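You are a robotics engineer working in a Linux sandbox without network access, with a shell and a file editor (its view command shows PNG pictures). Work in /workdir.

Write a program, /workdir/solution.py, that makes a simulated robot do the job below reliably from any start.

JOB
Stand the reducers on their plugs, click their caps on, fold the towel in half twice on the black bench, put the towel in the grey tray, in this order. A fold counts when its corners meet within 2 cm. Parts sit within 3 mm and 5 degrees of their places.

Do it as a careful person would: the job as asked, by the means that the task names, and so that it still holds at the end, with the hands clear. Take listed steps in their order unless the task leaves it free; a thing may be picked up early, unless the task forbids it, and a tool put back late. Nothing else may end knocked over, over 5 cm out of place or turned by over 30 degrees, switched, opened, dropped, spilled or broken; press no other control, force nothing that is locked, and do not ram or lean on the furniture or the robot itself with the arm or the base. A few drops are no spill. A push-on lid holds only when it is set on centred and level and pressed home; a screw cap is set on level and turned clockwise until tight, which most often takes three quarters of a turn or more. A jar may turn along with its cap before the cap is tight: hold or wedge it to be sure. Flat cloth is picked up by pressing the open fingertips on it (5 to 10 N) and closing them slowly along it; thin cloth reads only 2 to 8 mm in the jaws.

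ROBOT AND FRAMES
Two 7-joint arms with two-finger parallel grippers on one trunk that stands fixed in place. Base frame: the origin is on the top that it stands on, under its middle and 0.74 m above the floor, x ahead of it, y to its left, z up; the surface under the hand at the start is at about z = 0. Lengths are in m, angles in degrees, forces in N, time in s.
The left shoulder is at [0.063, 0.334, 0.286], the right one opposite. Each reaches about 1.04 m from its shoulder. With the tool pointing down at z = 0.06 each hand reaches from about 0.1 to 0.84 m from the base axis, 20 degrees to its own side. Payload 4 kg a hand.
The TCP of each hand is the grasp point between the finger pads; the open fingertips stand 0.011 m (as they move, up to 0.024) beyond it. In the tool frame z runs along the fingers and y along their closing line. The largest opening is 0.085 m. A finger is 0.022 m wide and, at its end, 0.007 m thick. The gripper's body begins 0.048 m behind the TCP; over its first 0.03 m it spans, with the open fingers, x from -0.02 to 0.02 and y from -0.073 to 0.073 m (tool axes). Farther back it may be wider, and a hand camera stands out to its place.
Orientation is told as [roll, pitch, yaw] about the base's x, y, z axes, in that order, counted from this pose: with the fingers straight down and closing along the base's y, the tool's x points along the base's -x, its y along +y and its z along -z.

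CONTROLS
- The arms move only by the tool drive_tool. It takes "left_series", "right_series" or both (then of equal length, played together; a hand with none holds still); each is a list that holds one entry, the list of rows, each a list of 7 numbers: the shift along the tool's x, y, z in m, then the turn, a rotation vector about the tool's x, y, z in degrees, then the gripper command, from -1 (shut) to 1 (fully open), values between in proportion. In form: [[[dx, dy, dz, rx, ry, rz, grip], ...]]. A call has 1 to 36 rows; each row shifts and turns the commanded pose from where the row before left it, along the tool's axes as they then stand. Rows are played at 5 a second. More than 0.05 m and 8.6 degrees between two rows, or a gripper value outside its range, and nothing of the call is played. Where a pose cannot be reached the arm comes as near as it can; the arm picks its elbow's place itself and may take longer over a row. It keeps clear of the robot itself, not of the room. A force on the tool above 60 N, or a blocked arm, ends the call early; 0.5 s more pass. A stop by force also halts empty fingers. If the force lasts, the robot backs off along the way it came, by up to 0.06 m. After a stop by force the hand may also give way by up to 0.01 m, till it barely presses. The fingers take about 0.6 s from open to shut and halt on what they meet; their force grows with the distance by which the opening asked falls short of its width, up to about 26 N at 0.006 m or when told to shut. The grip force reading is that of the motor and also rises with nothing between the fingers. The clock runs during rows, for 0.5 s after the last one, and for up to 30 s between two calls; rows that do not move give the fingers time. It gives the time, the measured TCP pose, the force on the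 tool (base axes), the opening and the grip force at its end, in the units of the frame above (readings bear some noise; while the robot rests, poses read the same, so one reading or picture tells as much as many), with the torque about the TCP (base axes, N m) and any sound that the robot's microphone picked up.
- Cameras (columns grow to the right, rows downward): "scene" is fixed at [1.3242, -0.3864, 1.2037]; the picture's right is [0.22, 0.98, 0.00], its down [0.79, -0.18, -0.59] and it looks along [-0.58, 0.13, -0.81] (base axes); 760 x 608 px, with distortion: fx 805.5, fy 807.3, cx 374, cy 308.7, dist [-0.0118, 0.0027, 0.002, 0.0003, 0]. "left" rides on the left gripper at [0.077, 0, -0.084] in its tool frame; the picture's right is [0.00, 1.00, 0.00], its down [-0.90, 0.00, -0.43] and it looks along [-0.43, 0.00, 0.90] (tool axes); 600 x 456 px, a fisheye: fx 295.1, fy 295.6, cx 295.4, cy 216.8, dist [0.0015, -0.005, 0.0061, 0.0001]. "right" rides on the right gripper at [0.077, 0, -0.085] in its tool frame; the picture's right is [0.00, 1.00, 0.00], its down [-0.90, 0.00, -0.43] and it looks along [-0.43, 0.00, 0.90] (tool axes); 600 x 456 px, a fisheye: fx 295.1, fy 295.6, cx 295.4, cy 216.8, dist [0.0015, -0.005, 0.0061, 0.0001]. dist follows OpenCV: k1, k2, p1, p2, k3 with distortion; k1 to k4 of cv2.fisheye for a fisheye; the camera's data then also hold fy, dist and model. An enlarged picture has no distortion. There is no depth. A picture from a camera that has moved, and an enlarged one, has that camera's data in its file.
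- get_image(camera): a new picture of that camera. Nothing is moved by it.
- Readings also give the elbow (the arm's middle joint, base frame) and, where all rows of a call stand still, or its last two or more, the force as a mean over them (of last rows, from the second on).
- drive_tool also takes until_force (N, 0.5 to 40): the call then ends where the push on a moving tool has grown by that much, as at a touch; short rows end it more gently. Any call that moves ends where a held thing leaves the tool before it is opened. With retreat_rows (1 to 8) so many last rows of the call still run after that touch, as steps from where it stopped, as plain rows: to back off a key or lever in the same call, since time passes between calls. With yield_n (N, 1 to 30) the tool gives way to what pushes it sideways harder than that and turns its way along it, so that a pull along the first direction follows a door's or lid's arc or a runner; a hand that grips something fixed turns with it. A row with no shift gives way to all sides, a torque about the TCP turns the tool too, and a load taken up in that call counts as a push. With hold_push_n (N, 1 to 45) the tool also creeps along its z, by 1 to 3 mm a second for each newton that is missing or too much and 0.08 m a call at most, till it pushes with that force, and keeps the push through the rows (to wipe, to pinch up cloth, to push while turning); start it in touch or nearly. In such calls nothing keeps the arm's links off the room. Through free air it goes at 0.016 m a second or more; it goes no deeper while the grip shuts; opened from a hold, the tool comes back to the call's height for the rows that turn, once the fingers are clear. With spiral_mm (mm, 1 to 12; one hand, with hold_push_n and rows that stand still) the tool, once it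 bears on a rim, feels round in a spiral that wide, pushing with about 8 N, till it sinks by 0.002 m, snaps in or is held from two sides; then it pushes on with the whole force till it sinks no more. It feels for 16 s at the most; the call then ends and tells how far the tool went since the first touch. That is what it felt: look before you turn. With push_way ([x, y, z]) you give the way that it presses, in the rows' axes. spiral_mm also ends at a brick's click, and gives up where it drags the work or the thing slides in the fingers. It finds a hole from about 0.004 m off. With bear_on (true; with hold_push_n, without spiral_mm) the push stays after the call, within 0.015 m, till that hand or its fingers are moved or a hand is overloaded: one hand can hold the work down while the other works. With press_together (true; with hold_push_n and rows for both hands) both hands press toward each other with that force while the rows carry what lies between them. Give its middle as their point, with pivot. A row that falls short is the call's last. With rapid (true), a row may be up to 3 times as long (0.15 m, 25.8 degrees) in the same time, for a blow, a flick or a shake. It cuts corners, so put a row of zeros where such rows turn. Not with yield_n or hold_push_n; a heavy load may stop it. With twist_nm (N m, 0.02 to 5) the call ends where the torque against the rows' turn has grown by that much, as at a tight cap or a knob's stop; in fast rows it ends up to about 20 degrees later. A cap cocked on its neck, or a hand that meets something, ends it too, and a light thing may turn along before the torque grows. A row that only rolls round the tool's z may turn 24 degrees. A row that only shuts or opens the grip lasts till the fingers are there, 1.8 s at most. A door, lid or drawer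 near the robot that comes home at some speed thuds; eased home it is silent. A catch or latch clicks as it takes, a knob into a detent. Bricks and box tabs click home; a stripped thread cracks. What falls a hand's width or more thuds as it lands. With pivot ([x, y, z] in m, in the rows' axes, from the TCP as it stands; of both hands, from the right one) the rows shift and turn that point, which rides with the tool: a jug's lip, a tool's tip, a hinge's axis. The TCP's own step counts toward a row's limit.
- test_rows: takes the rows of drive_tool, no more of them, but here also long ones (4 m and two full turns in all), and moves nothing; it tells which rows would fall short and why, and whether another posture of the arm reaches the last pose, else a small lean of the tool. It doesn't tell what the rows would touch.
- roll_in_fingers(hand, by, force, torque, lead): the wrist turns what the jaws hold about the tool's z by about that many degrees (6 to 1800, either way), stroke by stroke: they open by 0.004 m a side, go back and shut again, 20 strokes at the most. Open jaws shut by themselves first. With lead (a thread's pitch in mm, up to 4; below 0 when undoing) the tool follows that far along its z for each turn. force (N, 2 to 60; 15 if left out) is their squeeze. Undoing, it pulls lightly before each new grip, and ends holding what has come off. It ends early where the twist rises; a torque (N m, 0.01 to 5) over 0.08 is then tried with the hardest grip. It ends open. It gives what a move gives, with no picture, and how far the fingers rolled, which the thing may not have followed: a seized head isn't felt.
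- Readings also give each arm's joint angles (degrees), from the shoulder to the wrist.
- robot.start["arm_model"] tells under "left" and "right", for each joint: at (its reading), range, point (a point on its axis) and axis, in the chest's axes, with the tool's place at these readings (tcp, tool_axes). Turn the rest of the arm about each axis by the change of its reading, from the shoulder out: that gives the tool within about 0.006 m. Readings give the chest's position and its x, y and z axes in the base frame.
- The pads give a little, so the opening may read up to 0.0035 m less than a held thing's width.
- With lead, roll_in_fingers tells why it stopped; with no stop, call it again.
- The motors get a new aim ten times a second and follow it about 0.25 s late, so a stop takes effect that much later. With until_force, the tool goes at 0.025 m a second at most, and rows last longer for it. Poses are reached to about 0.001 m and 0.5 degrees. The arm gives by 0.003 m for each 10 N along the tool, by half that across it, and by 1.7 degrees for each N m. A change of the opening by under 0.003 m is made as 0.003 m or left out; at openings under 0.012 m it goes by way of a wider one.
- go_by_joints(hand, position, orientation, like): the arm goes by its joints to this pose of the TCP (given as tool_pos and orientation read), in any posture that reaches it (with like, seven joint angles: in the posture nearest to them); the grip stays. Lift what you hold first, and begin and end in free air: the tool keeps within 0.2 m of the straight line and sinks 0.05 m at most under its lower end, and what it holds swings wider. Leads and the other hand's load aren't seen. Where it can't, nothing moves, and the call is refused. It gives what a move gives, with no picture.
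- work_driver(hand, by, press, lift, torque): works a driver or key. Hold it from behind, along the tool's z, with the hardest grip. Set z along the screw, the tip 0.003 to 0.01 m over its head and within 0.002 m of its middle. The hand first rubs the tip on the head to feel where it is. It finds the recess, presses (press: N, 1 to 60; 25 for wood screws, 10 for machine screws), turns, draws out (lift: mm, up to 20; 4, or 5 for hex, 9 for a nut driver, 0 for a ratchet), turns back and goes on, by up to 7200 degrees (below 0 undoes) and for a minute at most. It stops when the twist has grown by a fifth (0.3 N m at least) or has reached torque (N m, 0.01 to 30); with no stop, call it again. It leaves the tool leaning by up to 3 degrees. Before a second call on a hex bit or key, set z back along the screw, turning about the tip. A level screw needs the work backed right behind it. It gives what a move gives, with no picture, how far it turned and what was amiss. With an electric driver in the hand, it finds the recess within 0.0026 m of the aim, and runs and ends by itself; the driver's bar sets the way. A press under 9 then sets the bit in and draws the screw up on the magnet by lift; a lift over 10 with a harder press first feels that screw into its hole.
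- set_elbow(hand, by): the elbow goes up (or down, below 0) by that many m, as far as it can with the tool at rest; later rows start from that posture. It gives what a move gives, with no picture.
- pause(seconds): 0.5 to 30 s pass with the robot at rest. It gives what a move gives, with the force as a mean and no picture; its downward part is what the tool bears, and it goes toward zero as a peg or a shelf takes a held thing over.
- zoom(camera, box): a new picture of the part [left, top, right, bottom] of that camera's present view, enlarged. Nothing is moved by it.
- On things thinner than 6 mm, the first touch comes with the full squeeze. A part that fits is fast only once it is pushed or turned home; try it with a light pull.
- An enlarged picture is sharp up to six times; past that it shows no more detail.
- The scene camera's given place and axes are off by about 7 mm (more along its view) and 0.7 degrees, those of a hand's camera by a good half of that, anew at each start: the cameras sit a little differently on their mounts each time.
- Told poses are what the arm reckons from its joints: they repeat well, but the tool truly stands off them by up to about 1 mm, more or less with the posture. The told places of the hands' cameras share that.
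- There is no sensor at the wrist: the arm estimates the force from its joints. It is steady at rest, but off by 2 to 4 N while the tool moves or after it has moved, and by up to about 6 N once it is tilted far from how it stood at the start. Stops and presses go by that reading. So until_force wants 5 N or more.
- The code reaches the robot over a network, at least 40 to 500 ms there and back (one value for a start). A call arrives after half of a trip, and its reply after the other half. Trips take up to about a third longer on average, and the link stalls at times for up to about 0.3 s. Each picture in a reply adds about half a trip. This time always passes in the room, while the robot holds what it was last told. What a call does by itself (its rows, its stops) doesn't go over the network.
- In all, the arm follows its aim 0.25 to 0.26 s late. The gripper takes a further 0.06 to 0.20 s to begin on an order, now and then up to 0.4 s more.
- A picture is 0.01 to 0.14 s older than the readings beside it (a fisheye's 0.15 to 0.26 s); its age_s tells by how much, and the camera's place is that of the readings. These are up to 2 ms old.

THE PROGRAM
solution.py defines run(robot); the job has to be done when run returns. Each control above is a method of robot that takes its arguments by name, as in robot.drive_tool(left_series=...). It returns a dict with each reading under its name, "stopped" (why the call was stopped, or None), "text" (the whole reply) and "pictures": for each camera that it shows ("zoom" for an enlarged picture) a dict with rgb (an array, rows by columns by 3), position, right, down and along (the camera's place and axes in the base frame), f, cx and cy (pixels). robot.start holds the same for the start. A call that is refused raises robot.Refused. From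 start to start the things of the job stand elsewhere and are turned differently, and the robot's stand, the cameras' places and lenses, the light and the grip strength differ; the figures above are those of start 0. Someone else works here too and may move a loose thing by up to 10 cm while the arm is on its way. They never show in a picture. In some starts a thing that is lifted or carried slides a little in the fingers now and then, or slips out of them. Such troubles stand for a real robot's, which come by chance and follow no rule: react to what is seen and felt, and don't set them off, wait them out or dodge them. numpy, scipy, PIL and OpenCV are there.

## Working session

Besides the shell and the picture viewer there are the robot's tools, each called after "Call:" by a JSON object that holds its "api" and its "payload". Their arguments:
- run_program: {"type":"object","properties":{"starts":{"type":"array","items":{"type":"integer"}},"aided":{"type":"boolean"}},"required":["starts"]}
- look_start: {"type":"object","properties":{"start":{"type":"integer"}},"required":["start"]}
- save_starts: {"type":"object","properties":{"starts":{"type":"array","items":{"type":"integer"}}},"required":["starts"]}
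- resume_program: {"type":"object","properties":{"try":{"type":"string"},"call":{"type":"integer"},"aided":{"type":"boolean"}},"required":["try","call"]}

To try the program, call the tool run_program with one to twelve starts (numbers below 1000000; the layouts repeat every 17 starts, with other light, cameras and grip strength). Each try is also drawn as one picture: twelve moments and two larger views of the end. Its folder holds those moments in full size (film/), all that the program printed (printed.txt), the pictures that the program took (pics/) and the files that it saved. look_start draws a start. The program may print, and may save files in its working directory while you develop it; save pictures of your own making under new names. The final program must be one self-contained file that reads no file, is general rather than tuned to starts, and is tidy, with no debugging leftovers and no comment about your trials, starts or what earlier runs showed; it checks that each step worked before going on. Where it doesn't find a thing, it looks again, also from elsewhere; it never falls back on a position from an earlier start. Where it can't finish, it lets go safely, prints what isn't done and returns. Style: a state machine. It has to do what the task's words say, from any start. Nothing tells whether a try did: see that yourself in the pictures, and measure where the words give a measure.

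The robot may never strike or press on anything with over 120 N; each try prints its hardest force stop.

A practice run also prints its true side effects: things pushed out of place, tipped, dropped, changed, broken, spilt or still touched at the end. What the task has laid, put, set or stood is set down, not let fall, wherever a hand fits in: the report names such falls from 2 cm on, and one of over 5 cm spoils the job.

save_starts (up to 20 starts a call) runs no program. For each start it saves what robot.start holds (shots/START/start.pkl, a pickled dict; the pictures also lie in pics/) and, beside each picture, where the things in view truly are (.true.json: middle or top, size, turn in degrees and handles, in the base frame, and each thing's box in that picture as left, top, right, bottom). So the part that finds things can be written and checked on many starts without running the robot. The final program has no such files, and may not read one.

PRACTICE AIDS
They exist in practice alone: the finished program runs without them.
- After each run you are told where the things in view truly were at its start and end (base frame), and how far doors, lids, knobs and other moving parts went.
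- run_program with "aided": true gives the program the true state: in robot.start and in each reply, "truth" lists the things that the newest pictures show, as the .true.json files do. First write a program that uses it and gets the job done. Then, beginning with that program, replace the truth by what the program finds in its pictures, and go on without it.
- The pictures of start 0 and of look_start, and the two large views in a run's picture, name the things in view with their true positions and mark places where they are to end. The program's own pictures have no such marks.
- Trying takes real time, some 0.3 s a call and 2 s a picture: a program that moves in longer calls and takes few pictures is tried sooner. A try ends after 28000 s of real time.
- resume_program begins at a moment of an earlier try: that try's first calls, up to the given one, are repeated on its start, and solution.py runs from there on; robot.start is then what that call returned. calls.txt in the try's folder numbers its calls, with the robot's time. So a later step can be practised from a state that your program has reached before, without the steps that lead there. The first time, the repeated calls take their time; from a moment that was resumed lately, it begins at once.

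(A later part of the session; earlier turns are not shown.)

```bash
cd /workdir; cat dev/src/00_head.py dev/src/05_dbg.py dev/src/10_view.py dev/src/30_body.py
```

```text
"""Fits reducers and dust caps on their plate, then folds the towel twice and lays it in the tray.

Lengths are in metres, angles in degrees and places in the robot's base frame. A pose of a hand is
[x, y, z, yaw, lean, side]: the TCP, its turn about the vertical, and its tilt about the closing
line (lean) and across it (side).
"""
import itertools
from dataclasses import dataclass
from functools import partial

import cv2
import numpy as np
from scipy import ndimage
from scipy.optimize import least_squares
from scipy.spatial.transform import Rotation

HANDS = ("left", "right")
UP = np.array([0.0, 0.0, 1.0])
TOOL_DOWN = np.diag([-1.0, 1.0, -1.0])
OPEN = 0.085
CAMERA_PLACE = np.array([0.077, 0.0, -0.085])


class Trouble(Exception):
    """A step has not worked; the state machine decides how to go on."""


# ---------------------------------------------------------------- geometry

def fellow(hand):
    return HANDS[1 - HANDS.index(hand)]


def norm(v):
    return np.linalg.norm(v, axis=-1)


def unit(v):
    v = np.asarray(v, float)
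    return v / np.maximum(norm(v), 1e-9)[..., None]


def heading(degrees):
    angle = np.radians(degrees)
    return np.stack([np.cos(angle), np.sin(angle)], -1)


def bearing(v):
    v = np.asarray(v, float)
    return np.degrees(np.arctan2(v[..., 1], v[..., 0]))


def across(v):
    """The plane vector turned by a quarter turn to the left."""
    v = np.asarray(v, float)
    return np.stack([-v[..., 1], v[..., 0]], -1)


def wrap(degrees):
    return (degrees + 180.0) % 360.0 - 180.0


def at_height(xy, z):
    xy = np.asarray(xy, float)[..., :2]
    return np.concatenate([xy, np.broadcast_to(z, xy.shape[:-1])[..., None]], -1)


def grid(*axes):
    return np.stack(np.meshgrid(*axes, indexing="ij"), -1)


def ring(count):
    return heading(np.arange(count) * 360.0 / count)


def tool_axes(pose):
    """The tool's axes, as columns, of one pose or an array of them."""
    pose = np.asarray(pose, float)
    flat = pose.reshape(-1, 6)
    turn = Rotation.from_rotvec(flat[:, 3:4] * UP, degrees=True).as_matrix()
    tilt = Rotation.from_rotvec(flat[:, [5, 4, 3]] * [1, 1, 0], degrees=True).as_matrix()
    return (turn @ TOOL_DOWN @ tilt).reshape(pose.shape[:-1] + (3, 3))


def tool_angles(axes):
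    """Yaw, lean and side of a tool with these axes."""
    whole = Rotation.from_matrix(TOOL_DOWN @ axes)
    quat = whole.as_quat()
    twist = 2 * np.arctan2(quat[2], quat[3])
    side, lean, _ = (Rotation.from_rotvec(-twist * UP) * whole).as_rotvec(degrees=True)
    return np.array([wrap(-np.degrees(twist)), lean, side])


def shifted(pose, by):
    pose = np.array(pose, float)
    pose[..., :np.shape(by)[-1]] += by
    return pose


def advanced(pose, by):
    """The pose moved along its own fingers."""
    pose = np.array(pose, float)
    pose[..., :3] += by * tool_axes(pose)[..., 2]
    return pose


def raised(pose, z):
    pose = np.array(pose, float)
    pose[..., 2] = z
    return pose


def tip_reach(width):
    """How far the fingertips stand beyond the TCP at this opening."""
    return np.interp(width, [0, 0.018, 0.035, 0.046, 0.055, 0.07, 0.085],
                     [0.0239, 0.0242, 0.0232, 0.0217, 0.02, 0.0162, 0.0106])


def dbg(*args):
    def fmt(a):
        if isinstance(a, (list, tuple)): return '[' + ' '.join(fmt(b) for b in a) + ']'
        if isinstance(a, np.ndarray): return fmt(a.tolist()) if a.ndim else fmt(a.item())
        if isinstance(a, (float, np.floating)): return ('%.3f' if abs(a) < 1 else '%.1f') % a
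        return str(a)
    with open('dbg.txt', 'a') as f: f.write(' '.join(fmt(a) for a in args) + '\n')




import time as _time
_T0 = _time.time()
def dbg_clock(): return _time.time() - _T0
def dbg_cloth(body, what, camera='scene'):
    r = body.robot.get_image(camera=camera)
    t = [x for x in r.get('truth', []) if x['name'] == 'towel']
    if not t: return
    t = t[0]; c = _C[0] = np.array(t['own_corners'])
    dbg('    [%s]' % what, c, 'sides', norm(c - np.roll(c, -1, 0)), 'diag', norm(c[:2] - c[2:]), 'open', t.get('lies_open'), 'top', t.get('top_z'), 'MAX %.0f %.0f' % (1e3 * norm(c[:, None] - c).max(), 1e3 * norm(c[:, None, :2] - c[:, :2]).max()))
_N = [0]
def dbg_outline(outline):
    _N[0] += 1
    view = outline.view; plan = Plan.around(outline.middle, 0.28, 0.001)
    im = np.ascontiguousarray(np.uint8(np.dstack(plan.lay(view, 0.003, *np.moveaxis(view.rgb, -1, 0)))))
    px = lambda p: np.int32(np.round(plan.cell(p)[..., ::-1]))
    for p, h in zip(px(outline.points[::2]), outline.hidden[::2]): im[np.clip(p[1], 0, 559), np.clip(p[0], 0, 559)] = (255, 0, 0) if h else (255, 255, 0)
    tips = outline.tips()
    for t in tips: cv2.line(im, tuple(px(t.place)), tuple(px(t.place + 0.027 * t.inward)), (255, 0, 255))
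    im = np.ascontiguousarray(im[::-1, ::-1])
    for t in tips: cv2.putText(im, '%.1f' % t.flaw, tuple(559 - px(t.place - 0.018 * t.inward) + [-12, 5]), 0, 0.55, (255, 255, 255), 1)
    for k, c in enumerate(_C[0] if _C[0] is not None else []): cv2.circle(im, tuple(559 - px(c)), 3, (255, 0, 0), -1)
    cv2.imwrite('outline_%02d.png' % _N[0], im[..., ::-1])
    dbg('  outline', _N[0], 'area %.3f' % (outline.area / 0.115), 'hidden', int(outline.hidden.sum()), [(t.place, t.flaw) for t in tips[:6]])
_C = [None]

def dbg_why(body):
    r = body.reading
    return [r[h + '_joint angles'] for h in HANDS], ' | '.join(l for l in r['text'].split('\n') if not l.startswith(('left_', 'right_', 'time', 'chest')))[:400]
def dbg_corner(folder, what):
    body, room = folder.body, folder.room
    q = folder.outline.quadrangle()[0]; k = ((q - q.mean(0)) @ folder.heartward).argmin(); c = q[k]
    room.look_over('right', c + 0.04 * ring(4))
    v = body.view('right'); p = v.project(at_height(c + 0.02 * unit(q.mean(0) - c), 0.008)); r = 0.06 / v.pixel_size(at_height(c, 0.0))
    z = body.robot.zoom(camera='right', box=[int(p[0] - r), int(p[1] - 0.76 * r), int(p[0] + r), int(p[1] + 0.76 * r)])
    _Z[0] += 1; cv2.imwrite('corner_%02d.png' % _Z[0], z['pictures']['zoom']['rgb'][..., ::-1])
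    dbg_cloth(body, 'corner %d %s' % (_Z[0], what))
_Z = [0]
def dbg_trouble(job, state, trouble):
    import traceback
    dbg('TROUBLE', state, repr(trouble), job.body.reading['stopped'], job.body.sounds.strip()[-40:], '' if isinstance(trouble, Trouble) else traceback.format_exc()[-700:])
def dbg_enough(job, state):
    return state == 'study' and job.body.reading['time'] > 1500 and not job.folder.folds
# ---------------------------------------------------------------- pictures

class View:
    """A picture, its camera and the colour measures that the finders work on."""

    def __init__(self, picture, camera, tool=None):
        self.camera = camera
        self.tool = tool
        self.rgb = picture["rgb"]
        self.told_place = np.array(picture["position"], float)
        u, _, vt = np.linalg.svd(np.array([picture[k] for k in ("right", "down", "along")], float))
        self.told_axes = u @ vt
        self.focal = np.array([picture["f"], picture.get("fy", picture["f"])])
        self.centre = np.array([picture["cx"], picture["cy"]])
        self.fisheye = picture.get("model") == "fisheye"
        self.dist = np.array(picture.get("dist", np.zeros(5)), float)
        self.mount(np.zeros(6))
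        self.clear = self._clear_part()
        self._measure_colours()

    def mount(self, error):
        """Correct the told camera by a shift and a turn in its own axes."""
        self.place = self.told_place + error[:3] @ self.told_axes
        self.axes = cv2.Rodrigues(np.array(error[3:], float))[0].T @ self.told_axes
        return self

    def _bent(self, q):
        """Where the lens puts the camera-frame directions q, in focal lengths."""
        k = self.dist
        if self.fisheye:
            radius = np.hypot(q[..., 0], q[..., 1]) + 1e-12
            angle = np.arctan2(radius, q[..., 2])
            bend = np.polyval([k[3], k[2], k[1], k[0], 1], np.minimum(angle, 1.4) ** 2)
            return q[..., :2] * (angle * bend / radius)[..., None]
        depth = np.maximum(q[..., 2], 1e-3)
        x, y = q[..., 0] / depth, q[..., 1] / depth
        r2 = np.minimum(x * x + y * y, 3.0)
        bend = np.polyval([k[4], k[1], k[0], 1], r2)
        return np.stack([x * bend + 2 * k[2] * x * y + k[3] * (r2 + 2 * x * x),
                         y * bend + k[2] * (r2 + 2 * y * y) + 2 * k[3] * x * y], -1)

    def project(self, points):
        return self._bent((np.asarray(points, float) - self.place) @ self.axes.T) * self.focal + self.centre

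    def rays(self, pixels):
        wanted = (np.asarray(pixels, float) - self.centre) / self.focal
        guess = wanted
        for _ in range(4):
            if self.fisheye:
                angle = norm(guess)
                q = at_height(unit(guess) * np.sin(angle)[..., None], np.cos(angle))
            else:
                q = at_height(guess, 1.0)
            guess = guess + wanted - self._bent(q)
        return unit(q) @ self.axes

    def on_level(self, pixels, z):
        """Where the rays of these pixels meet the level z."""
        rays = self.rays(pixels)
        return (self.place + rays * ((z - self.place[2]) / np.minimum(rays[..., 2], -0.02))[..., None])[..., :2]

    def read(self, image, pixels, outside=0.0):
        """The image's values at these pixels."""
        pixels = np.asarray(pixels, float)
        flat = pixels.reshape(-1, 2).T[::-1]
        return ndimage.map_coordinates(image, flat, output=np.float32, order=1, cval=outside).reshape(pixels.shape[:-1])

    def shows(self, points):
        return self.read(self.clear, self.project(points)) > 0.99

    def pixel_size(self, point):
        return norm(point - self.place) / self.focal[0]

    def _clear_part(self):
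        """Ones where the picture shows the room, zeros at its border and on the camera's own hand."""
        clear = np.zeros(self.rgb.shape[:2], np.uint8)
        clear[3:-3, 3:-3] = 1
        if self.fisheye:
            rows, columns = np.indices(clear.shape)
            clear[np.hypot(columns - self.centre[0], rows - self.centre[1]) > 1.03 * self.focal[0]] = 0
        if self.tool is not None:
            place, axes, width = self.tool
            gap, tip = width / 2, tip_reach(width)
            pad = [(gap - 0.002, tip + 0.003), (gap + 0.010, tip + 0.003), (gap + 0.016, tip - 0.04), (gap - 0.002, tip - 0.04)]
            link = [(gap - 0.001, tip - 0.042), (gap + 0.03, tip - 0.036), (gap / 2 + 0.055, -0.08), (gap / 2, -0.075)]
            palm = [(0.0, -0.06), (0.03, -0.06), (0.06, -0.12), (0.0, -0.12)]
            for sign, (outline, half) in itertools.product((-1, 1), ((pad, 0.014), (link, 0.02), (palm, 0.022))):
                corners = np.array([(x, sign * y, z) for y, z in outline for x in (-half, half)])
                hull = cv2.convexHull(self.project(place + corners @ axes.T).round().astype(np.int32))
                cv2.fillConvexPoly(clear, hull, 0)
        return clear

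    def _measure_colours(self):
        """Brightness and four colour measures, free of the picture's colour cast."""
        rgb = cv2.GaussianBlur(self.rgb.astype(np.float32), (0, 0), 0.6) + 6
        some = rgb[::4, ::4][self.clear[::4, ::4] > 0]
        some = some[(some.min(1) > 35) & (some.max(1) < 250)]
        shares = some / some.mean(1, keepdims=True)
        grey = np.ones(3)
        for spread in (0.2, 0.1, 0.05):
            near = shares[norm(shares - grey) < spread]
            grey = np.median(near, 0) if len(near) > 50 else grey
        r, g, b = np.moveaxis(rgb / grey.astype(np.float32), -1, 0)
        self.bright = (r + g + b) / 3
        level = self.bright + 15
        self.colours = {"red": (r - g - np.maximum(g - b, 0)) / level,
                        "yellow": (np.minimum(r, g) - b - np.abs(r - g) / 2) / level,
                        "green": (g - np.maximum(r, b - 0.3 * np.maximum(b - r, 0))) / level,
                        "blue": (b - np.maximum(r, 2 * g - b)) / level,
                        "pale": (r - b) / level,
                        "bright": np.log(level)}


class Plan:
    """A grid on the bench, on which pictures are laid out as seen from above."""

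    def __init__(self, low, high, step):
        self.low, self.step = np.array(low, float), step
        self.places = grid(np.arange(low[0], high[0], step), np.arange(low[1], high[1], step))

    @classmethod
    def around(cls, middle, half, step):
        return cls(np.array(middle[:2]) - half, np.array(middle[:2]) + half, step)

    def lay(self, view, z, *images):
        pixels = view.project(at_height(self.places, z)).astype(np.float32)
        return [cv2.remap(np.asarray(image, np.float32), pixels, None, cv2.INTER_LINEAR) for image in images]

    def place(self, cells):
        return self.low + np.asarray(cells, float) * self.step

    def cell(self, places):
        return (np.asarray(places, float)[..., :2] - self.low) / self.step

    def read(self, image, places, outside=0.0):
        cells = self.cell(places)
        values = ndimage.map_coordinates(image, cells.reshape(-1, 2).T, output=np.float32, order=1, cval=outside)
        return values.reshape(cells.shape[:-1])

    def peaks(self, score, least, apart):
        size = 2 * int(apart / self.step) + 1
        tops = (score >= cv2.dilate(score, np.ones((size, size), np.uint8))) & (score > least)
        return sorted(((float(score[tuple(c)]), self.place(c)) for c in np.argwhere(tops)), key=lambda peak: -peak[0])

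    def ring_match(self, image, valid, radius, sign, soft):
        """For every cell, the share of a circle round it along which the image has an edge.

        The sign is 1 for a rise outward, -1 for a fall and 0 for either; soft is the
        slope per cell that counts as half an edge.
        """
        slopes = [cv2.Sobel(image, cv2.CV_32F, dx, dy, scale=0.125) for dx, dy in ((0, 1), (1, 0))]
        size = np.hypot(*slopes)
        gx, gy = (slope * (valid > 0.99) / (size + soft) for slope in slopes)
        reach = int(radius / self.step) + 3
        offsets = grid(*[np.arange(-reach, reach + 1.0)] * 2)
        weight = np.exp(-0.5 * ((norm(offsets) - radius / self.step) / 0.7) ** 2)
        nx, ny = np.moveaxis(unit(offsets), -1, 0)
        if sign:
            terms = ((gx, sign * nx), (gy, sign * ny))
        else:
            scale = 1 / np.maximum(np.hypot(gx, gy), 1e-6)
            terms = (((gx * gx - gy * gy) * scale, nx * nx - ny * ny), (2 * gx * gy * scale, 2 * nx * ny))
        return sum(cv2.filter2D(part.astype(np.float32), -1, kernel * weight / weight.sum()) for part, kernel in terms)


@dataclass
class Edges:
    """Points of a model's outline, and the edges that a picture shows beside them."""
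    view: View
    points: np.ndarray
    normals: np.ndarray
    pixels: np.ndarray
    sought: int

    def misses(self, points):
        """Pixels by which the model's points miss their edges when they stand at these places."""
        return np.sum((self.view.project(points) - self.pixels) * self.normals, -1)
< truncated lines 349-505 >
...t)
            for hand, step in steps.items():
                wanted = (openings or {}).get(hand, self.opening[hand])
                tracks[hand] += list(tracks[hand][-1] + np.outer(np.arange(1, count + 1) / count, step))
                grips[hand] += list(np.linspace(self.opening[hand], wanted, count + 1)[1:])
                self.opening[hand] = wanted
        rows = {hand: self.rows(track + track[-1:] * rest, grips[hand] + grips[hand][-1:] * rest) for hand, track in tracks.items()}
        return self.play(rows, **options)

    def reaches(self, paths):
        """Whether the arms can go through these poses from where they are."""
        series = {f"{hand}_series": [self.rows([self.pose(hand), *path], [self.opening[hand]] * len(path))] for hand, path in paths.items()}
        try:
            text = self.robot.test_rows(**series)["text"]
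            dbg('  unreachable', text[:400].replace('\n', ' ')) if "every row is in reach" not in text else 0
            return "every row is in reach" in text
        except self.robot.Refused:
            return False

    def play(self, rows, **options):
        for first in range(0, len(next(iter(rows.values()))), 36):
            self.reading = self.robot.drive_tool(**{f"{hand}_series": [part[first:first + 36]] for hand, part in rows.items()}, **options)
            self.sounds += f" {self.reading.get('heard') or ''}"
            if self.reading["stopped"]:
                break
        return self.reading["stopped"]

    def stay(self, hands, rows=1, **options):
        return self.move({hand: self.pose(hand) for hand in hands}, rest=rows - 1, **options)

    def grip(self, openings, rows=1, **options):
        """Bring the fingers to these openings over so many rows, with the hands at rest."""
        return self.move({hand: self.pose(hand) for hand in openings}, openings=openings, least=rows, **options)

    def settle(self, hand, pose):
        """Go to a pose close by, and take out what the arm falls short of it."""
        for _ in range(3):
            miss = pose - self.pose(hand)
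            if norm(miss[:2]) < 0.0004 and abs(miss[2]) < 0.001 and norm(miss[3:]) < 0.5:
                break
            self.move({hand: pose}, speed=0.08)

    def lift(self, hand, by, speed=0.12):
        return self.move({hand: shifted(self.pose(hand), [0, 0, by])}, speed=speed)

    def lower(self, hand, z, force, speed=0.02):
        """Go straight down to this height; True if the hand met something on the way."""
        return bool(self.move({hand: raised(self.pose(hand), z)}, speed=speed, until_force=force))

    def push_down(self, hand, force, rows, **options):
        """Bear down with this force, wherever the fingers point."""
        return self.stay([hand], rows, hold_push_n=force, push_way=[float(v) for v in -self.axes(hand)[2]], **options)

    def bear_down(self, hands, force):
        """Press along the fingers until every hand bears on the bench with about this force."""
        for _ in range(4):
            self.stay(hands, 4, hold_push_n=force)
            if min(self.force(hand)[2] for hand in hands) > 0.7 * force:
                break

    def elbow_up(self, hand):
        short = self.arm(hand, self.pose(hand))[1][2] - self.reading[f"{hand}_elbow"][2]
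        if short > 0.025:
            self.reading = self.robot.set_elbow(hand=hand, by=float(short))


def hand_balls(width):
    """Balls [x, y, z, radius], in the tool's frame, that cover a hand at this opening."""
    gap, tip = width / 2, tip_reach(width)
    finger = [(-0.007, gap + 0.004, tip - 0.005, 0.005), (0.007, gap + 0.004, tip - 0.005, 0.005),
              (-0.005, gap + 0.007, tip - 0.022, 0.009), (0.005, gap + 0.007, tip - 0.022, 0.009),
              (0.0, gap + 0.016, tip - 0.046, 0.017), (0.0, gap / 2 + 0.034, -0.068, 0.021)]
    trunk = [(0.0, 0.0, z, 0.046) for z in (-0.1, -0.15, -0.2, -0.25, -0.31)]
    fittings = [(0.086, 0.0, -0.097, 0.026), (0.056, 0.0, -0.115, 0.02), (0.055, 0.0, -0.19, 0.045), (-0.038, 0.0, -0.105, 0.026)]
    return np.array(finger + [(x, -y, z, r) for x, y, z, r in finger] + trunk + fittings)


class Room:
    """What the hands have to keep clear of, and the choice of poses and ways among it."""

    def __init__(self, body):
        self.body = body
        self.plate = self.leaflet = self.tray = self.brink = None
        self.posts = np.zeros((0, 4))
        self.wariness = 0.02

    def balls(self, hand, poses, width):
        """Middles and radii of balls over the hand, then over the arm, and the room to the arm's limits."""
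        local = hand_balls(width)
        middles = poses[..., None, :3] + np.einsum("...ij,kj->...ki", tool_axes(poses), local[:, :3])
        wrist, elbow, room = self.body.arm(hand, poses)
        shares = np.linspace(0.2, 1.0, 5)[:, None]
        shoulder = self.body.shoulder[hand]
        limbs = [wrist[..., None, :] + shares * (elbow - wrist)[..., None, :], shoulder + shares * (elbow - shoulder)[..., None, :]]
        return np.concatenate([middles] + limbs, -2), np.r_[local[:, 3], np.full(10, 0.05)], room

    def gaps(self, hand, poses, width, posts=None, other=None):
        """For each pose, the least gap between the arm and things, and the room to the arm's limits.

        Posts are upright cylinders [x, y, radius, top]; other is the pose of the other hand.
        """
        poses = np.asarray(poses, float)
        middles, radii, room = self.balls(hand, poses, width)
        own = [(*self.body.shoulder[h][:2], 0.06, 0.36) for h in HANDS] + [(0.0, 0.0, 0.06, 0.16), (-0.01, 0.0, 0.035, 1.0)]
        posts = np.concatenate([self.posts if posts is None else np.reshape(posts, (-1, 4)), own])
        near = middles[..., :-10, None, :]
        beside = np.maximum(norm(near[..., :2] - posts[:, :2]) - posts[:, 2], 0.0)
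        gap = (np.hypot(beside, np.maximum(near[..., 2] - posts[:, 3], 0.0)).min(-1) - radii[:-10]).min(-1)
        gap = np.minimum(gap, (middles[..., 4:, 2] - radii[4:])[..., radii[4:] > 0.015].min(-1))
        if self.leaflet is not None:
            gap = np.minimum(gap, (self.to_leaflet(middles) - radii).min(-1) - 0.008)
        if self.tray is not None:
            beside = np.abs(np.abs(in_frame(self.tray, middles)).max(-1) - TRAY_HALF)
            gap = np.minimum(gap, (np.hypot(beside, np.maximum(middles[..., 2] - TRAY_RIM, 0.0)) - radii).min(-1))
        other = self.body.pose(fellow(hand)) if other is None else np.asarray(other)
        others, other_radii, _ = self.balls(fellow(hand), other, self.body.opening[fellow(hand)])
        apart = norm(middles[..., :, None, :] - others[..., None, :, :]) - radii[:, None] - other_radii - 0.01
        apart[..., -10:, :] -= self.wariness
        apart[..., :-10, -10:] -= self.wariness
        from_mast = norm(middles[..., -10:, :2] - own[-1][:2]).min(-1) - 0.1
        return np.minimum(np.minimum(gap, from_mast), apart.min((-1, -2))), room

    def to_leaflet(self, points):
        local = in_frame(self.leaflet, points)
        depth, height = local[..., 1] + LEAFLET_HALF[1], points[..., 2]
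        slope = unit(LEAFLET_SLOPE)
        front = height * -slope[0] - depth * slope[1]
        over = -depth * slope[0] + height * slope[1] - norm(LEAFLET_SLOPE)
        section = np.where((front > 0) & (over > 0), np.hypot(front, over),
                           np.max([front, height - LEAFLET_SLOPE[1], depth - 2 * LEAFLET_HALF[1]], 0))
        return np.hypot(np.maximum(section, 0.0), np.maximum(np.abs(local[..., 0]) - LEAFLET_HALF[0], 0.0))

    def clearance(self, places, overhang=0.0):
        """How far these places of the bench are from the things that stay on it, and from its edges."""
        def outside(pose, half):
            beyond = np.abs(in_frame(pose, places)) - half
            return norm(np.maximum(beyond, 0.0)) + np.minimum(beyond.max(-1), 0.0)

        feet = [*(self.body.shoulder[hand][:2] for hand in HANDS), np.zeros(2)]
        gaps = [norm(places - foot) - 0.055 for foot in feet]
        gaps += [outside(pose, half) for pose, half in ((self.plate, PLATE_HALF), (self.leaflet, LEAFLET_HALF), (self.tray, TRAY_HALF)) if pose is not None]
        if self.brink is not None:
            depth = in_frame(self.brink, places)[..., 1]
            gaps += [depth + overhang, BENCH_DEPTH - depth]
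        return np.min(gaps, 0)

    def in_sight(self, view, place):
        """Whether the camera sees this place of the bench, and not the leaflet in front of it."""
        return self.leaflet is None or self.to_leaflet(np.linspace(at_height(place, 0.02), view.place, 80)).min() > 0.004

    def strain(self, hand, poses, width, posts=None, other=None, rise=0.06):
        """How awkward it is to work at each pose and to rise from it; 100 and more where it can't be done."""
        poses = np.asarray(poses, float)
        gap, room = np.minimum(self.gaps(hand, poses, width, posts, other),
                               self.gaps(hand, shifted(poses, [0, 0, rise]), width, posts, other))
        wound = np.abs(poses[..., 3] - self.body.middle_yaw(hand, poses))
        return (600 * np.maximum(0.014 - gap, 0) + 30 * np.maximum(0.04 - gap, 0) + 60 * np.maximum(0.025 - room, 0)
                + (wound / 110) ** 2 + (wound / 145) ** 8 + 100 * (gap < 0.001) + (room < 0) * (100 - 1000 * room))

    def way(self, hand, goal, height, width):
        """Poses that lead from where the hand is to the goal: up, across and down."""
        start = self.body.pose(hand)
        aside = across(unit(goal[:2] - start[:2]))
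        best = None
        for extra, bow in sorted(itertools.product((0.0, 0.05, 0.12, 0.24), (0.0, -0.08, 0.08, -0.18, 0.18)), key=lambda c: c[0] + abs(c[1])):
            first, last = (raised(pose, max(pose[2], height + extra)) for pose in (start, goal))
            path = [first, shifted((first + last) / 2, bow * aside), last, goal]
            legs = np.concatenate([np.linspace(a, b, 8) for a, b in zip(path[:2], path[1:3])])
            gap, room = self.gaps(hand, legs, width)
            slack = min(gap.min() - min(0.02, gap[0], gap[-1]), room.min() - min(0.0, room[0]))
            if best is None or slack > best[0]:
                best = slack, path
            if slack > -0.001:
                break
        return [pose for before, pose in zip([start] + best[1], best[1]) if norm(pose - before) > 0.002] or [goal]

    def travel(self, hand, goal, height, opening=None, speed=0.24):
        """Take the hand to the goal, crossing at this height at least."""
        body = self.body
        opening = body.opening[hand] if opening is None else opening
        for attempt in range(4):
            path = self.way(hand, goal, height + 0.04 * attempt, max(opening, body.width(hand)))
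            stopped = body.move({hand: path}, speed=speed, openings={hand: opening}, rest=2)
            if body.is_at(hand, goal):
                return
            if stopped and "left the tool" in stopped:
                raise Trouble("the load has left the fingers")
            dbg('  short', hand, body.pose(hand) - goal, stopped, dbg_why(body))
            for each in HANDS:
                body.elbow_up(each)
            for stuck in (fellow(hand), hand) if attempt else ():
                if stuck == hand or body.width(stuck) > 0.02:
                    self.ease(stuck)
        raise Trouble(f"the {hand} hand doesn't get to its place")

    def ease(self, hand):
        """Take a hand out of a tight spot, by short steps toward more room."""
        body = self.body
        for _ in range(5):
            steps = shifted(np.tile(body.pose(hand), (18, 1)), 0.04 * grid([-1, 0, 1], [-1, 0, 1], [0, 0.6]).reshape(-1, 3))
            slack = np.minimum(*self.gaps(hand, steps, body.width(hand)))
            stay = 8
            better = [k for k in np.argsort(-slack)[:8] if slack[k] > slack[stay] + 0.002]
            step = next((k for k in better if body.reaches({hand: steps[k:k + 1]})), None) if slack[stay] < 0.04 else None
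            dbg('  ease', hand, slack[stay], step)
            if step is None:
                return
            body.move({hand: steps[step]}, speed=0.1)

    def look_pose(self, hand, target, height, turn=0.0):
        """An easy pose, about this much turned from the wrist's middle, whose camera looks at the target."""
        yaws = self.body.middle_yaw(hand, target) + turn + np.arange(-45.0, 46.0, 15.0)
        options = grid(yaws, np.arange(-30.0, 41.0, 10.0), [0.0, 0.04, 0.08]).reshape(-1, 3)
        poses = np.c_[np.tile(at_height(target, height), (len(options), 1)), options[:, :2], np.zeros(len(options))]
        poses[:, :2] -= heading(options[:, 0] + 180) * (0.1 * height - 0.03) + unit(target[:2] - self.body.shoulder[hand][:2]) * options[:, 2:]
        strain = self.strain(hand, poses, OPEN, rise=0.0) + np.abs(options[:, 1]) / 10 + 20 * options[:, 2] + np.abs(options[:, 0] - yaws[3]) / 20
        return poses[strain.argmin()]

    def look(self, hand, target, height, turn=0.0):
        self.travel(hand, self.look_pose(hand, target, height, turn), height, OPEN)
        return self.body.view(hand)

    def look_over(self, hand, places):
        """A picture from the lowest easy pose at which the open fingers hide none of these places."""
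        middle = (places.min(0) + places.max(0)) / 2
        options = grid(np.arange(-105.0, 106.0, 15.0), [0.0, -10.0, 10.0, 20.0, 30.0], np.arange(0.18, 0.52, 0.03), np.arange(-0.3, 0.2, 0.02))
        turn, lean, height, ahead = options.reshape(-1, 4).T
        yaw = self.body.middle_yaw(hand, middle) + turn
        poses = np.c_[middle - ahead[:, None] * heading(yaw), height, yaw, lean, 0 * lean]
        local = (at_height(places, 0.0) - poses[:, None, :3]) @ tool_axes(poses) - CAMERA_PLACE
        back = bearing(local[..., [2, 0]] * [1, -1])
        side = np.degrees(np.arcsin(np.abs(unit(local)[..., 1])))
        unseen = np.maximum(np.max([-14 - back, back - 32, side - 48], (0, 2)), 0.0)
        costs = 30 * height + np.abs(lean) / 8 + 1.5 * unseen + np.abs(back.mean(1) - 9) / 10
        best = np.inf, None
        for some in np.array_split(np.argsort(costs)[:2400], 24):
            if costs[some[0]] < best[0]:
                total = costs[some] + self.strain(hand, poses[some], OPEN, rise=0.0)
                best = min(best, (total.min(), some[total.argmin()]))
        self.travel(hand, poses[best[1]], 0.18, OPEN)
        return self.body.view(hand)

    def park_pose(self, hand):
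        """A pose out of the way, to the hand's own side."""
        place = self.body.shoulder[hand][:2] + 0.42 * heading(5.0 if hand == "left" else -30.0)
        return np.r_[place, 0.34, self.body.middle_yaw(hand, place), 0.0, 0.0]

    def park(self, hand):
        if norm(self.body.place(hand) - self.park_pose(hand)[:3]) > 0.01:
            self.travel(hand, self.park_pose(hand), 0.2, OPEN)
            dbg('  parked', hand, self.body.reading[hand + '_joint angles'])
            self.body.elbow_up(hand)
```

```bash
cd /workdir; sed -n 150,218p dev/src/10_view.py; sed -n 1,105p dev/src/30_body.py
```

```text
        """
        slopes = [cv2.Sobel(image, cv2.CV_32F, dx, dy, scale=0.125) for dx, dy in ((0, 1), (1, 0))]
        size = np.hypot(*slopes)
        gx, gy = (slope * (valid > 0.99) / (size + soft) for slope in slopes)
        reach = int(radius / self.step) + 3
        offsets = grid(*[np.arange(-reach, reach + 1.0)] * 2)
        weight = np.exp(-0.5 * ((norm(offsets) - radius / self.step) / 0.7) ** 2)
        nx, ny = np.moveaxis(unit(offsets), -1, 0)
        if sign:
            terms = ((gx, sign * nx), (gy, sign * ny))
        else:
            scale = 1 / np.maximum(np.hypot(gx, gy), 1e-6)
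            terms = (((gx * gx - gy * gy) * scale, nx * nx - ny * ny), (2 * gx * gy * scale, 2 * nx * ny))
        return sum(cv2.filter2D(part.astype(np.float32), -1, kernel * weight / weight.sum()) for part, kernel in terms)


@dataclass
class Edges:
    """Points of a model's outline, and the edges that a picture shows beside them."""
    view: View
    points: np.ndarray
    normals: np.ndarray
    pixels: np.ndarray
    sought: int

    def misses(self, points):
        """Pixels by which the model's points miss their edges when they stand at these places."""
        return np.sum((self.view.project(points) - self.pixels) * self.normals, -1)


def find_edges(view, measure, sign, points, places, normals, reach):
    """Seek an edge of a colour measure within reach pixels of each model point, along its normal."""
    steps = np.arange(-reach - 1.5, reach + 1.6, 0.5)
    start = view.project(places)
    line = start[:, None] + normals[:, None] * steps[:, None]
    visible = view.read(view.clear, line).min(1) > 0.99
    slope = ndimage.gaussian_filter1d(view.read(view.colours[measure], line), 1.3, axis=1, order=1)
    slope = slope * sign if sign else np.abs(slope)
    best = 2 + (slope * np.exp(-0.5 * (steps / (1.2 * reach)) ** 2))[:, 2:-2].argmax(1)
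    before, top, after = (slope[np.arange(len(best)), best + k] for k in (-1, 0, 1))
    offset = steps[best] + np.clip(0.25 * (before - after) / np.minimum(before - 2 * top + after, -1e-9), -0.5, 0.5)
    good = visible & (top > 0.012) & (np.abs(offset) < reach)
    return Edges(view, points[good], normals[good], (start + normals * offset[:, None])[good], int(visible.sum()))


def round_outline(view, circles, foot, axes):
    """Points and normals of the outline of a round body, given by (radius, height) circles."""
    points = np.concatenate([at_height(radius * ring(96), height) for radius, height in circles])
    normals = ring(40)
    return points[np.argmax(view.project(foot + points @ axes.T) @ normals.T, 0)], normals


def fit_edges(edges, placed, guess, spread):
    """The parameters that lay the outlines on their edges, and the share of the outlines that then fits.

    placed(parameters, points) tells where model points stand; spread is how far each
    parameter is expected to lie from the guess.
    """
    guess, spread = np.asarray(guess, float), np.asarray(spread, float)

    def misses(parameters):
        return np.concatenate([e.misses(placed(parameters, e.points)) for e in edges])

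    steps = least_squares(lambda s: np.r_[misses(guess + s * spread), 0.5 * s], np.zeros(len(guess)),
                          loss="soft_l1", f_scale=0.4, max_nfev=20).x
    found = guess + steps * spread
    return found, np.sum(np.abs(misses(found)) < 1.2) / max(sum(e.sought for e in edges), 30)


# ---------------------------------------------------------------- the robot

class Body:
    """The robot's arms, grippers and cameras."""

    def __init__(self, robot):
        self.robot = robot
        self.reading = robot.start
        self.sounds = ""
        self.opening = {hand: OPEN for hand in HANDS}
        self.mounts = {camera: np.zeros(6) for camera in ("scene",) + HANDS}
        self.shoulder, self.wrist_sense = {}, {}
        for hand in HANDS:
            model = robot.start["arm_model"][hand]
            points = np.array(model["point"])
            self.shoulder[hand] = points[1] + robot.start["chest position"]
            self.wrist_sense[hand] = np.sign(np.dot(model["axis"][6], np.array(model["tool_axes"])[2]))
            self.upper_arm, self.forearm = norm(points[3] - points[1]), norm(points[5] - points[3])
            self.hand_length = norm(points[5] - model["tcp"])
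        self.tilts = self._least_tilts()

    def _least_tilts(self):
        """For each distance from the shoulder and height, in cm, the least outward tilt at which the fingertips get there."""
        tilts = np.arange(-56.0, 57.0, 2.0)
        spots = grid(np.arange(0.0, 1.05, 0.01), np.arange(0.0, 0.6, 0.01), tilts)
        poses = np.zeros(spots.shape[:-1] + (6,))
        poses[..., [0, 2, 4]], poses[..., 3] = spots, 180.0
        poses[..., :3] += at_height(self.shoulder["left"], 0.0) - tool_axes(poses[0, 0])[..., 2] * tip_reach(0.0)
        return tilts[np.argmin(np.abs(tilts) + 3000 * np.maximum(0.016 - self.arm("left", poses)[2], 0), -1)]

    def tilt(self, hand, tips):
        """The least outward tilt at which the hand's fingertips get to these points."""
        cells = 100 * np.stack([norm(tips[..., :2] - self.shoulder[hand][:2]), tips[..., 2]])
        return ndimage.map_coordinates(self.tilts, cells.reshape(2, -1), order=1, mode="nearest").reshape(tips.shape[:-1])

    def holding_poses(self, hand, tips, yaws):
        """Poses that put the shut fingertips at these points, as upright as the arm allows."""
        tips = np.asarray(tips, float)
        off_middle = heading(yaws - self.middle_yaw(hand, tips))
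        tilt = self.tilt(hand, tips)[..., None] * off_middle * [1, -1]
        poses = np.concatenate([tips, np.broadcast_to(yaws, tips.shape[:-1])[..., None], tilt], -1)
        return advanced(poses, -tip_reach(0.0))

    def tips(self, hand):
        """Where the shut fingertips are."""
        return self.place(hand) + self.axes(hand)[:, 2] * tip_reach(0.0)

    def place(self, hand):
        return np.array(self.reading[f"{hand}_tool_pos"], float)

    def axes(self, hand):
        return Rotation.from_euler("xyz", self.reading[f"{hand}_orientation"], degrees=True).as_matrix() @ TOOL_DOWN

    def width(self, hand):
        return self.reading[f"{hand}_width"]

    def force(self, hand):
        return np.array(self.reading[f"{hand}_force"], float)

    def pose(self, hand):
        """The measured pose; its yaw counts whole turns as the last joint does."""
        pose = np.r_[self.place(hand), tool_angles(self.axes(hand))]
        wound = self.middle_yaw(hand, pose) - self.wrist_sense[hand] * self.reading[f"{hand}_joint angles"][6]
        pose[3] = wound + wrap(pose[3] - wound)
        return pose

    def is_at(self, hand, pose):
        miss = self.pose(hand) - pose
        return norm(miss[:3]) < 0.006 and norm(miss[3:]) < 3.0

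    def middle_yaw(self, hand, place):
        """The yaw at which the last joint is in the middle of its range."""
        return bearing(np.asarray(place)[..., :2] - self.shoulder[hand][:2]) + 180.0

    def arm(self, hand, poses):
        """Wrist and elbow for these poses, and the room in metres that is left to the arm's limits."""
        along = tool_axes(poses)[..., 2]
        wrist = poses[..., :3] - self.hand_length * along
        span = wrist - self.shoulder[hand]
        length = np.clip(norm(span), 0.15, self.upper_arm + self.forearm - 1e-4)
        ahead = (length ** 2 + self.upper_arm ** 2 - self.forearm ** 2) / (2 * length)
        aside = unit(UP - unit(span) * unit(span)[..., 2:])
        elbow = self.shoulder[hand] + unit(span) * ahead[..., None] + aside * np.sqrt(self.upper_arm ** 2 - ahead ** 2)[..., None]
        bend = np.degrees(np.arccos(np.clip(np.sum(unit(wrist - elbow) * along, -1), -1, 1)))
        wound = np.abs(poses[..., 3] - self.middle_yaw(hand, poses))
        limits = [self.upper_arm + self.forearm - 0.012 - norm(span), norm(span) - 0.255, norm(span[..., :2]) - 0.15,
                  (112 - bend) * 0.003, (bend - 12) * 0.003, (182 - wound) * 0.002]
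        return wrist, elbow, np.min(limits, 0)

    def view(self, camera, picture=None):
        """A new picture of that camera, or one that was taken with the present readings."""
        picture = picture or self.robot.get_image(camera=camera)["pictures"][camera]
        tool = (self.place(camera), self.axes(camera), self.width(camera)) if camera in HANDS else None
        return View(picture, camera, tool).mount(self.mounts[camera])

    def rows(self, tracks, openings):
        rows = []
        for before, after, opening in zip(tracks[:-1], tracks[1:], openings):
            axes = tool_axes(before)
            turn = Rotation.from_matrix(axes.T @ tool_axes(after)).as_rotvec(degrees=True)
            grip = np.clip(2 * opening / OPEN - 1, -1, 1)
            rows.append([float(v) for v in (*((after[:3] - before[:3]) @ axes), *turn, grip)])
        return rows

    def move(self, paths, speed=0.2, openings=None, rest=1, least=1, **options):
```

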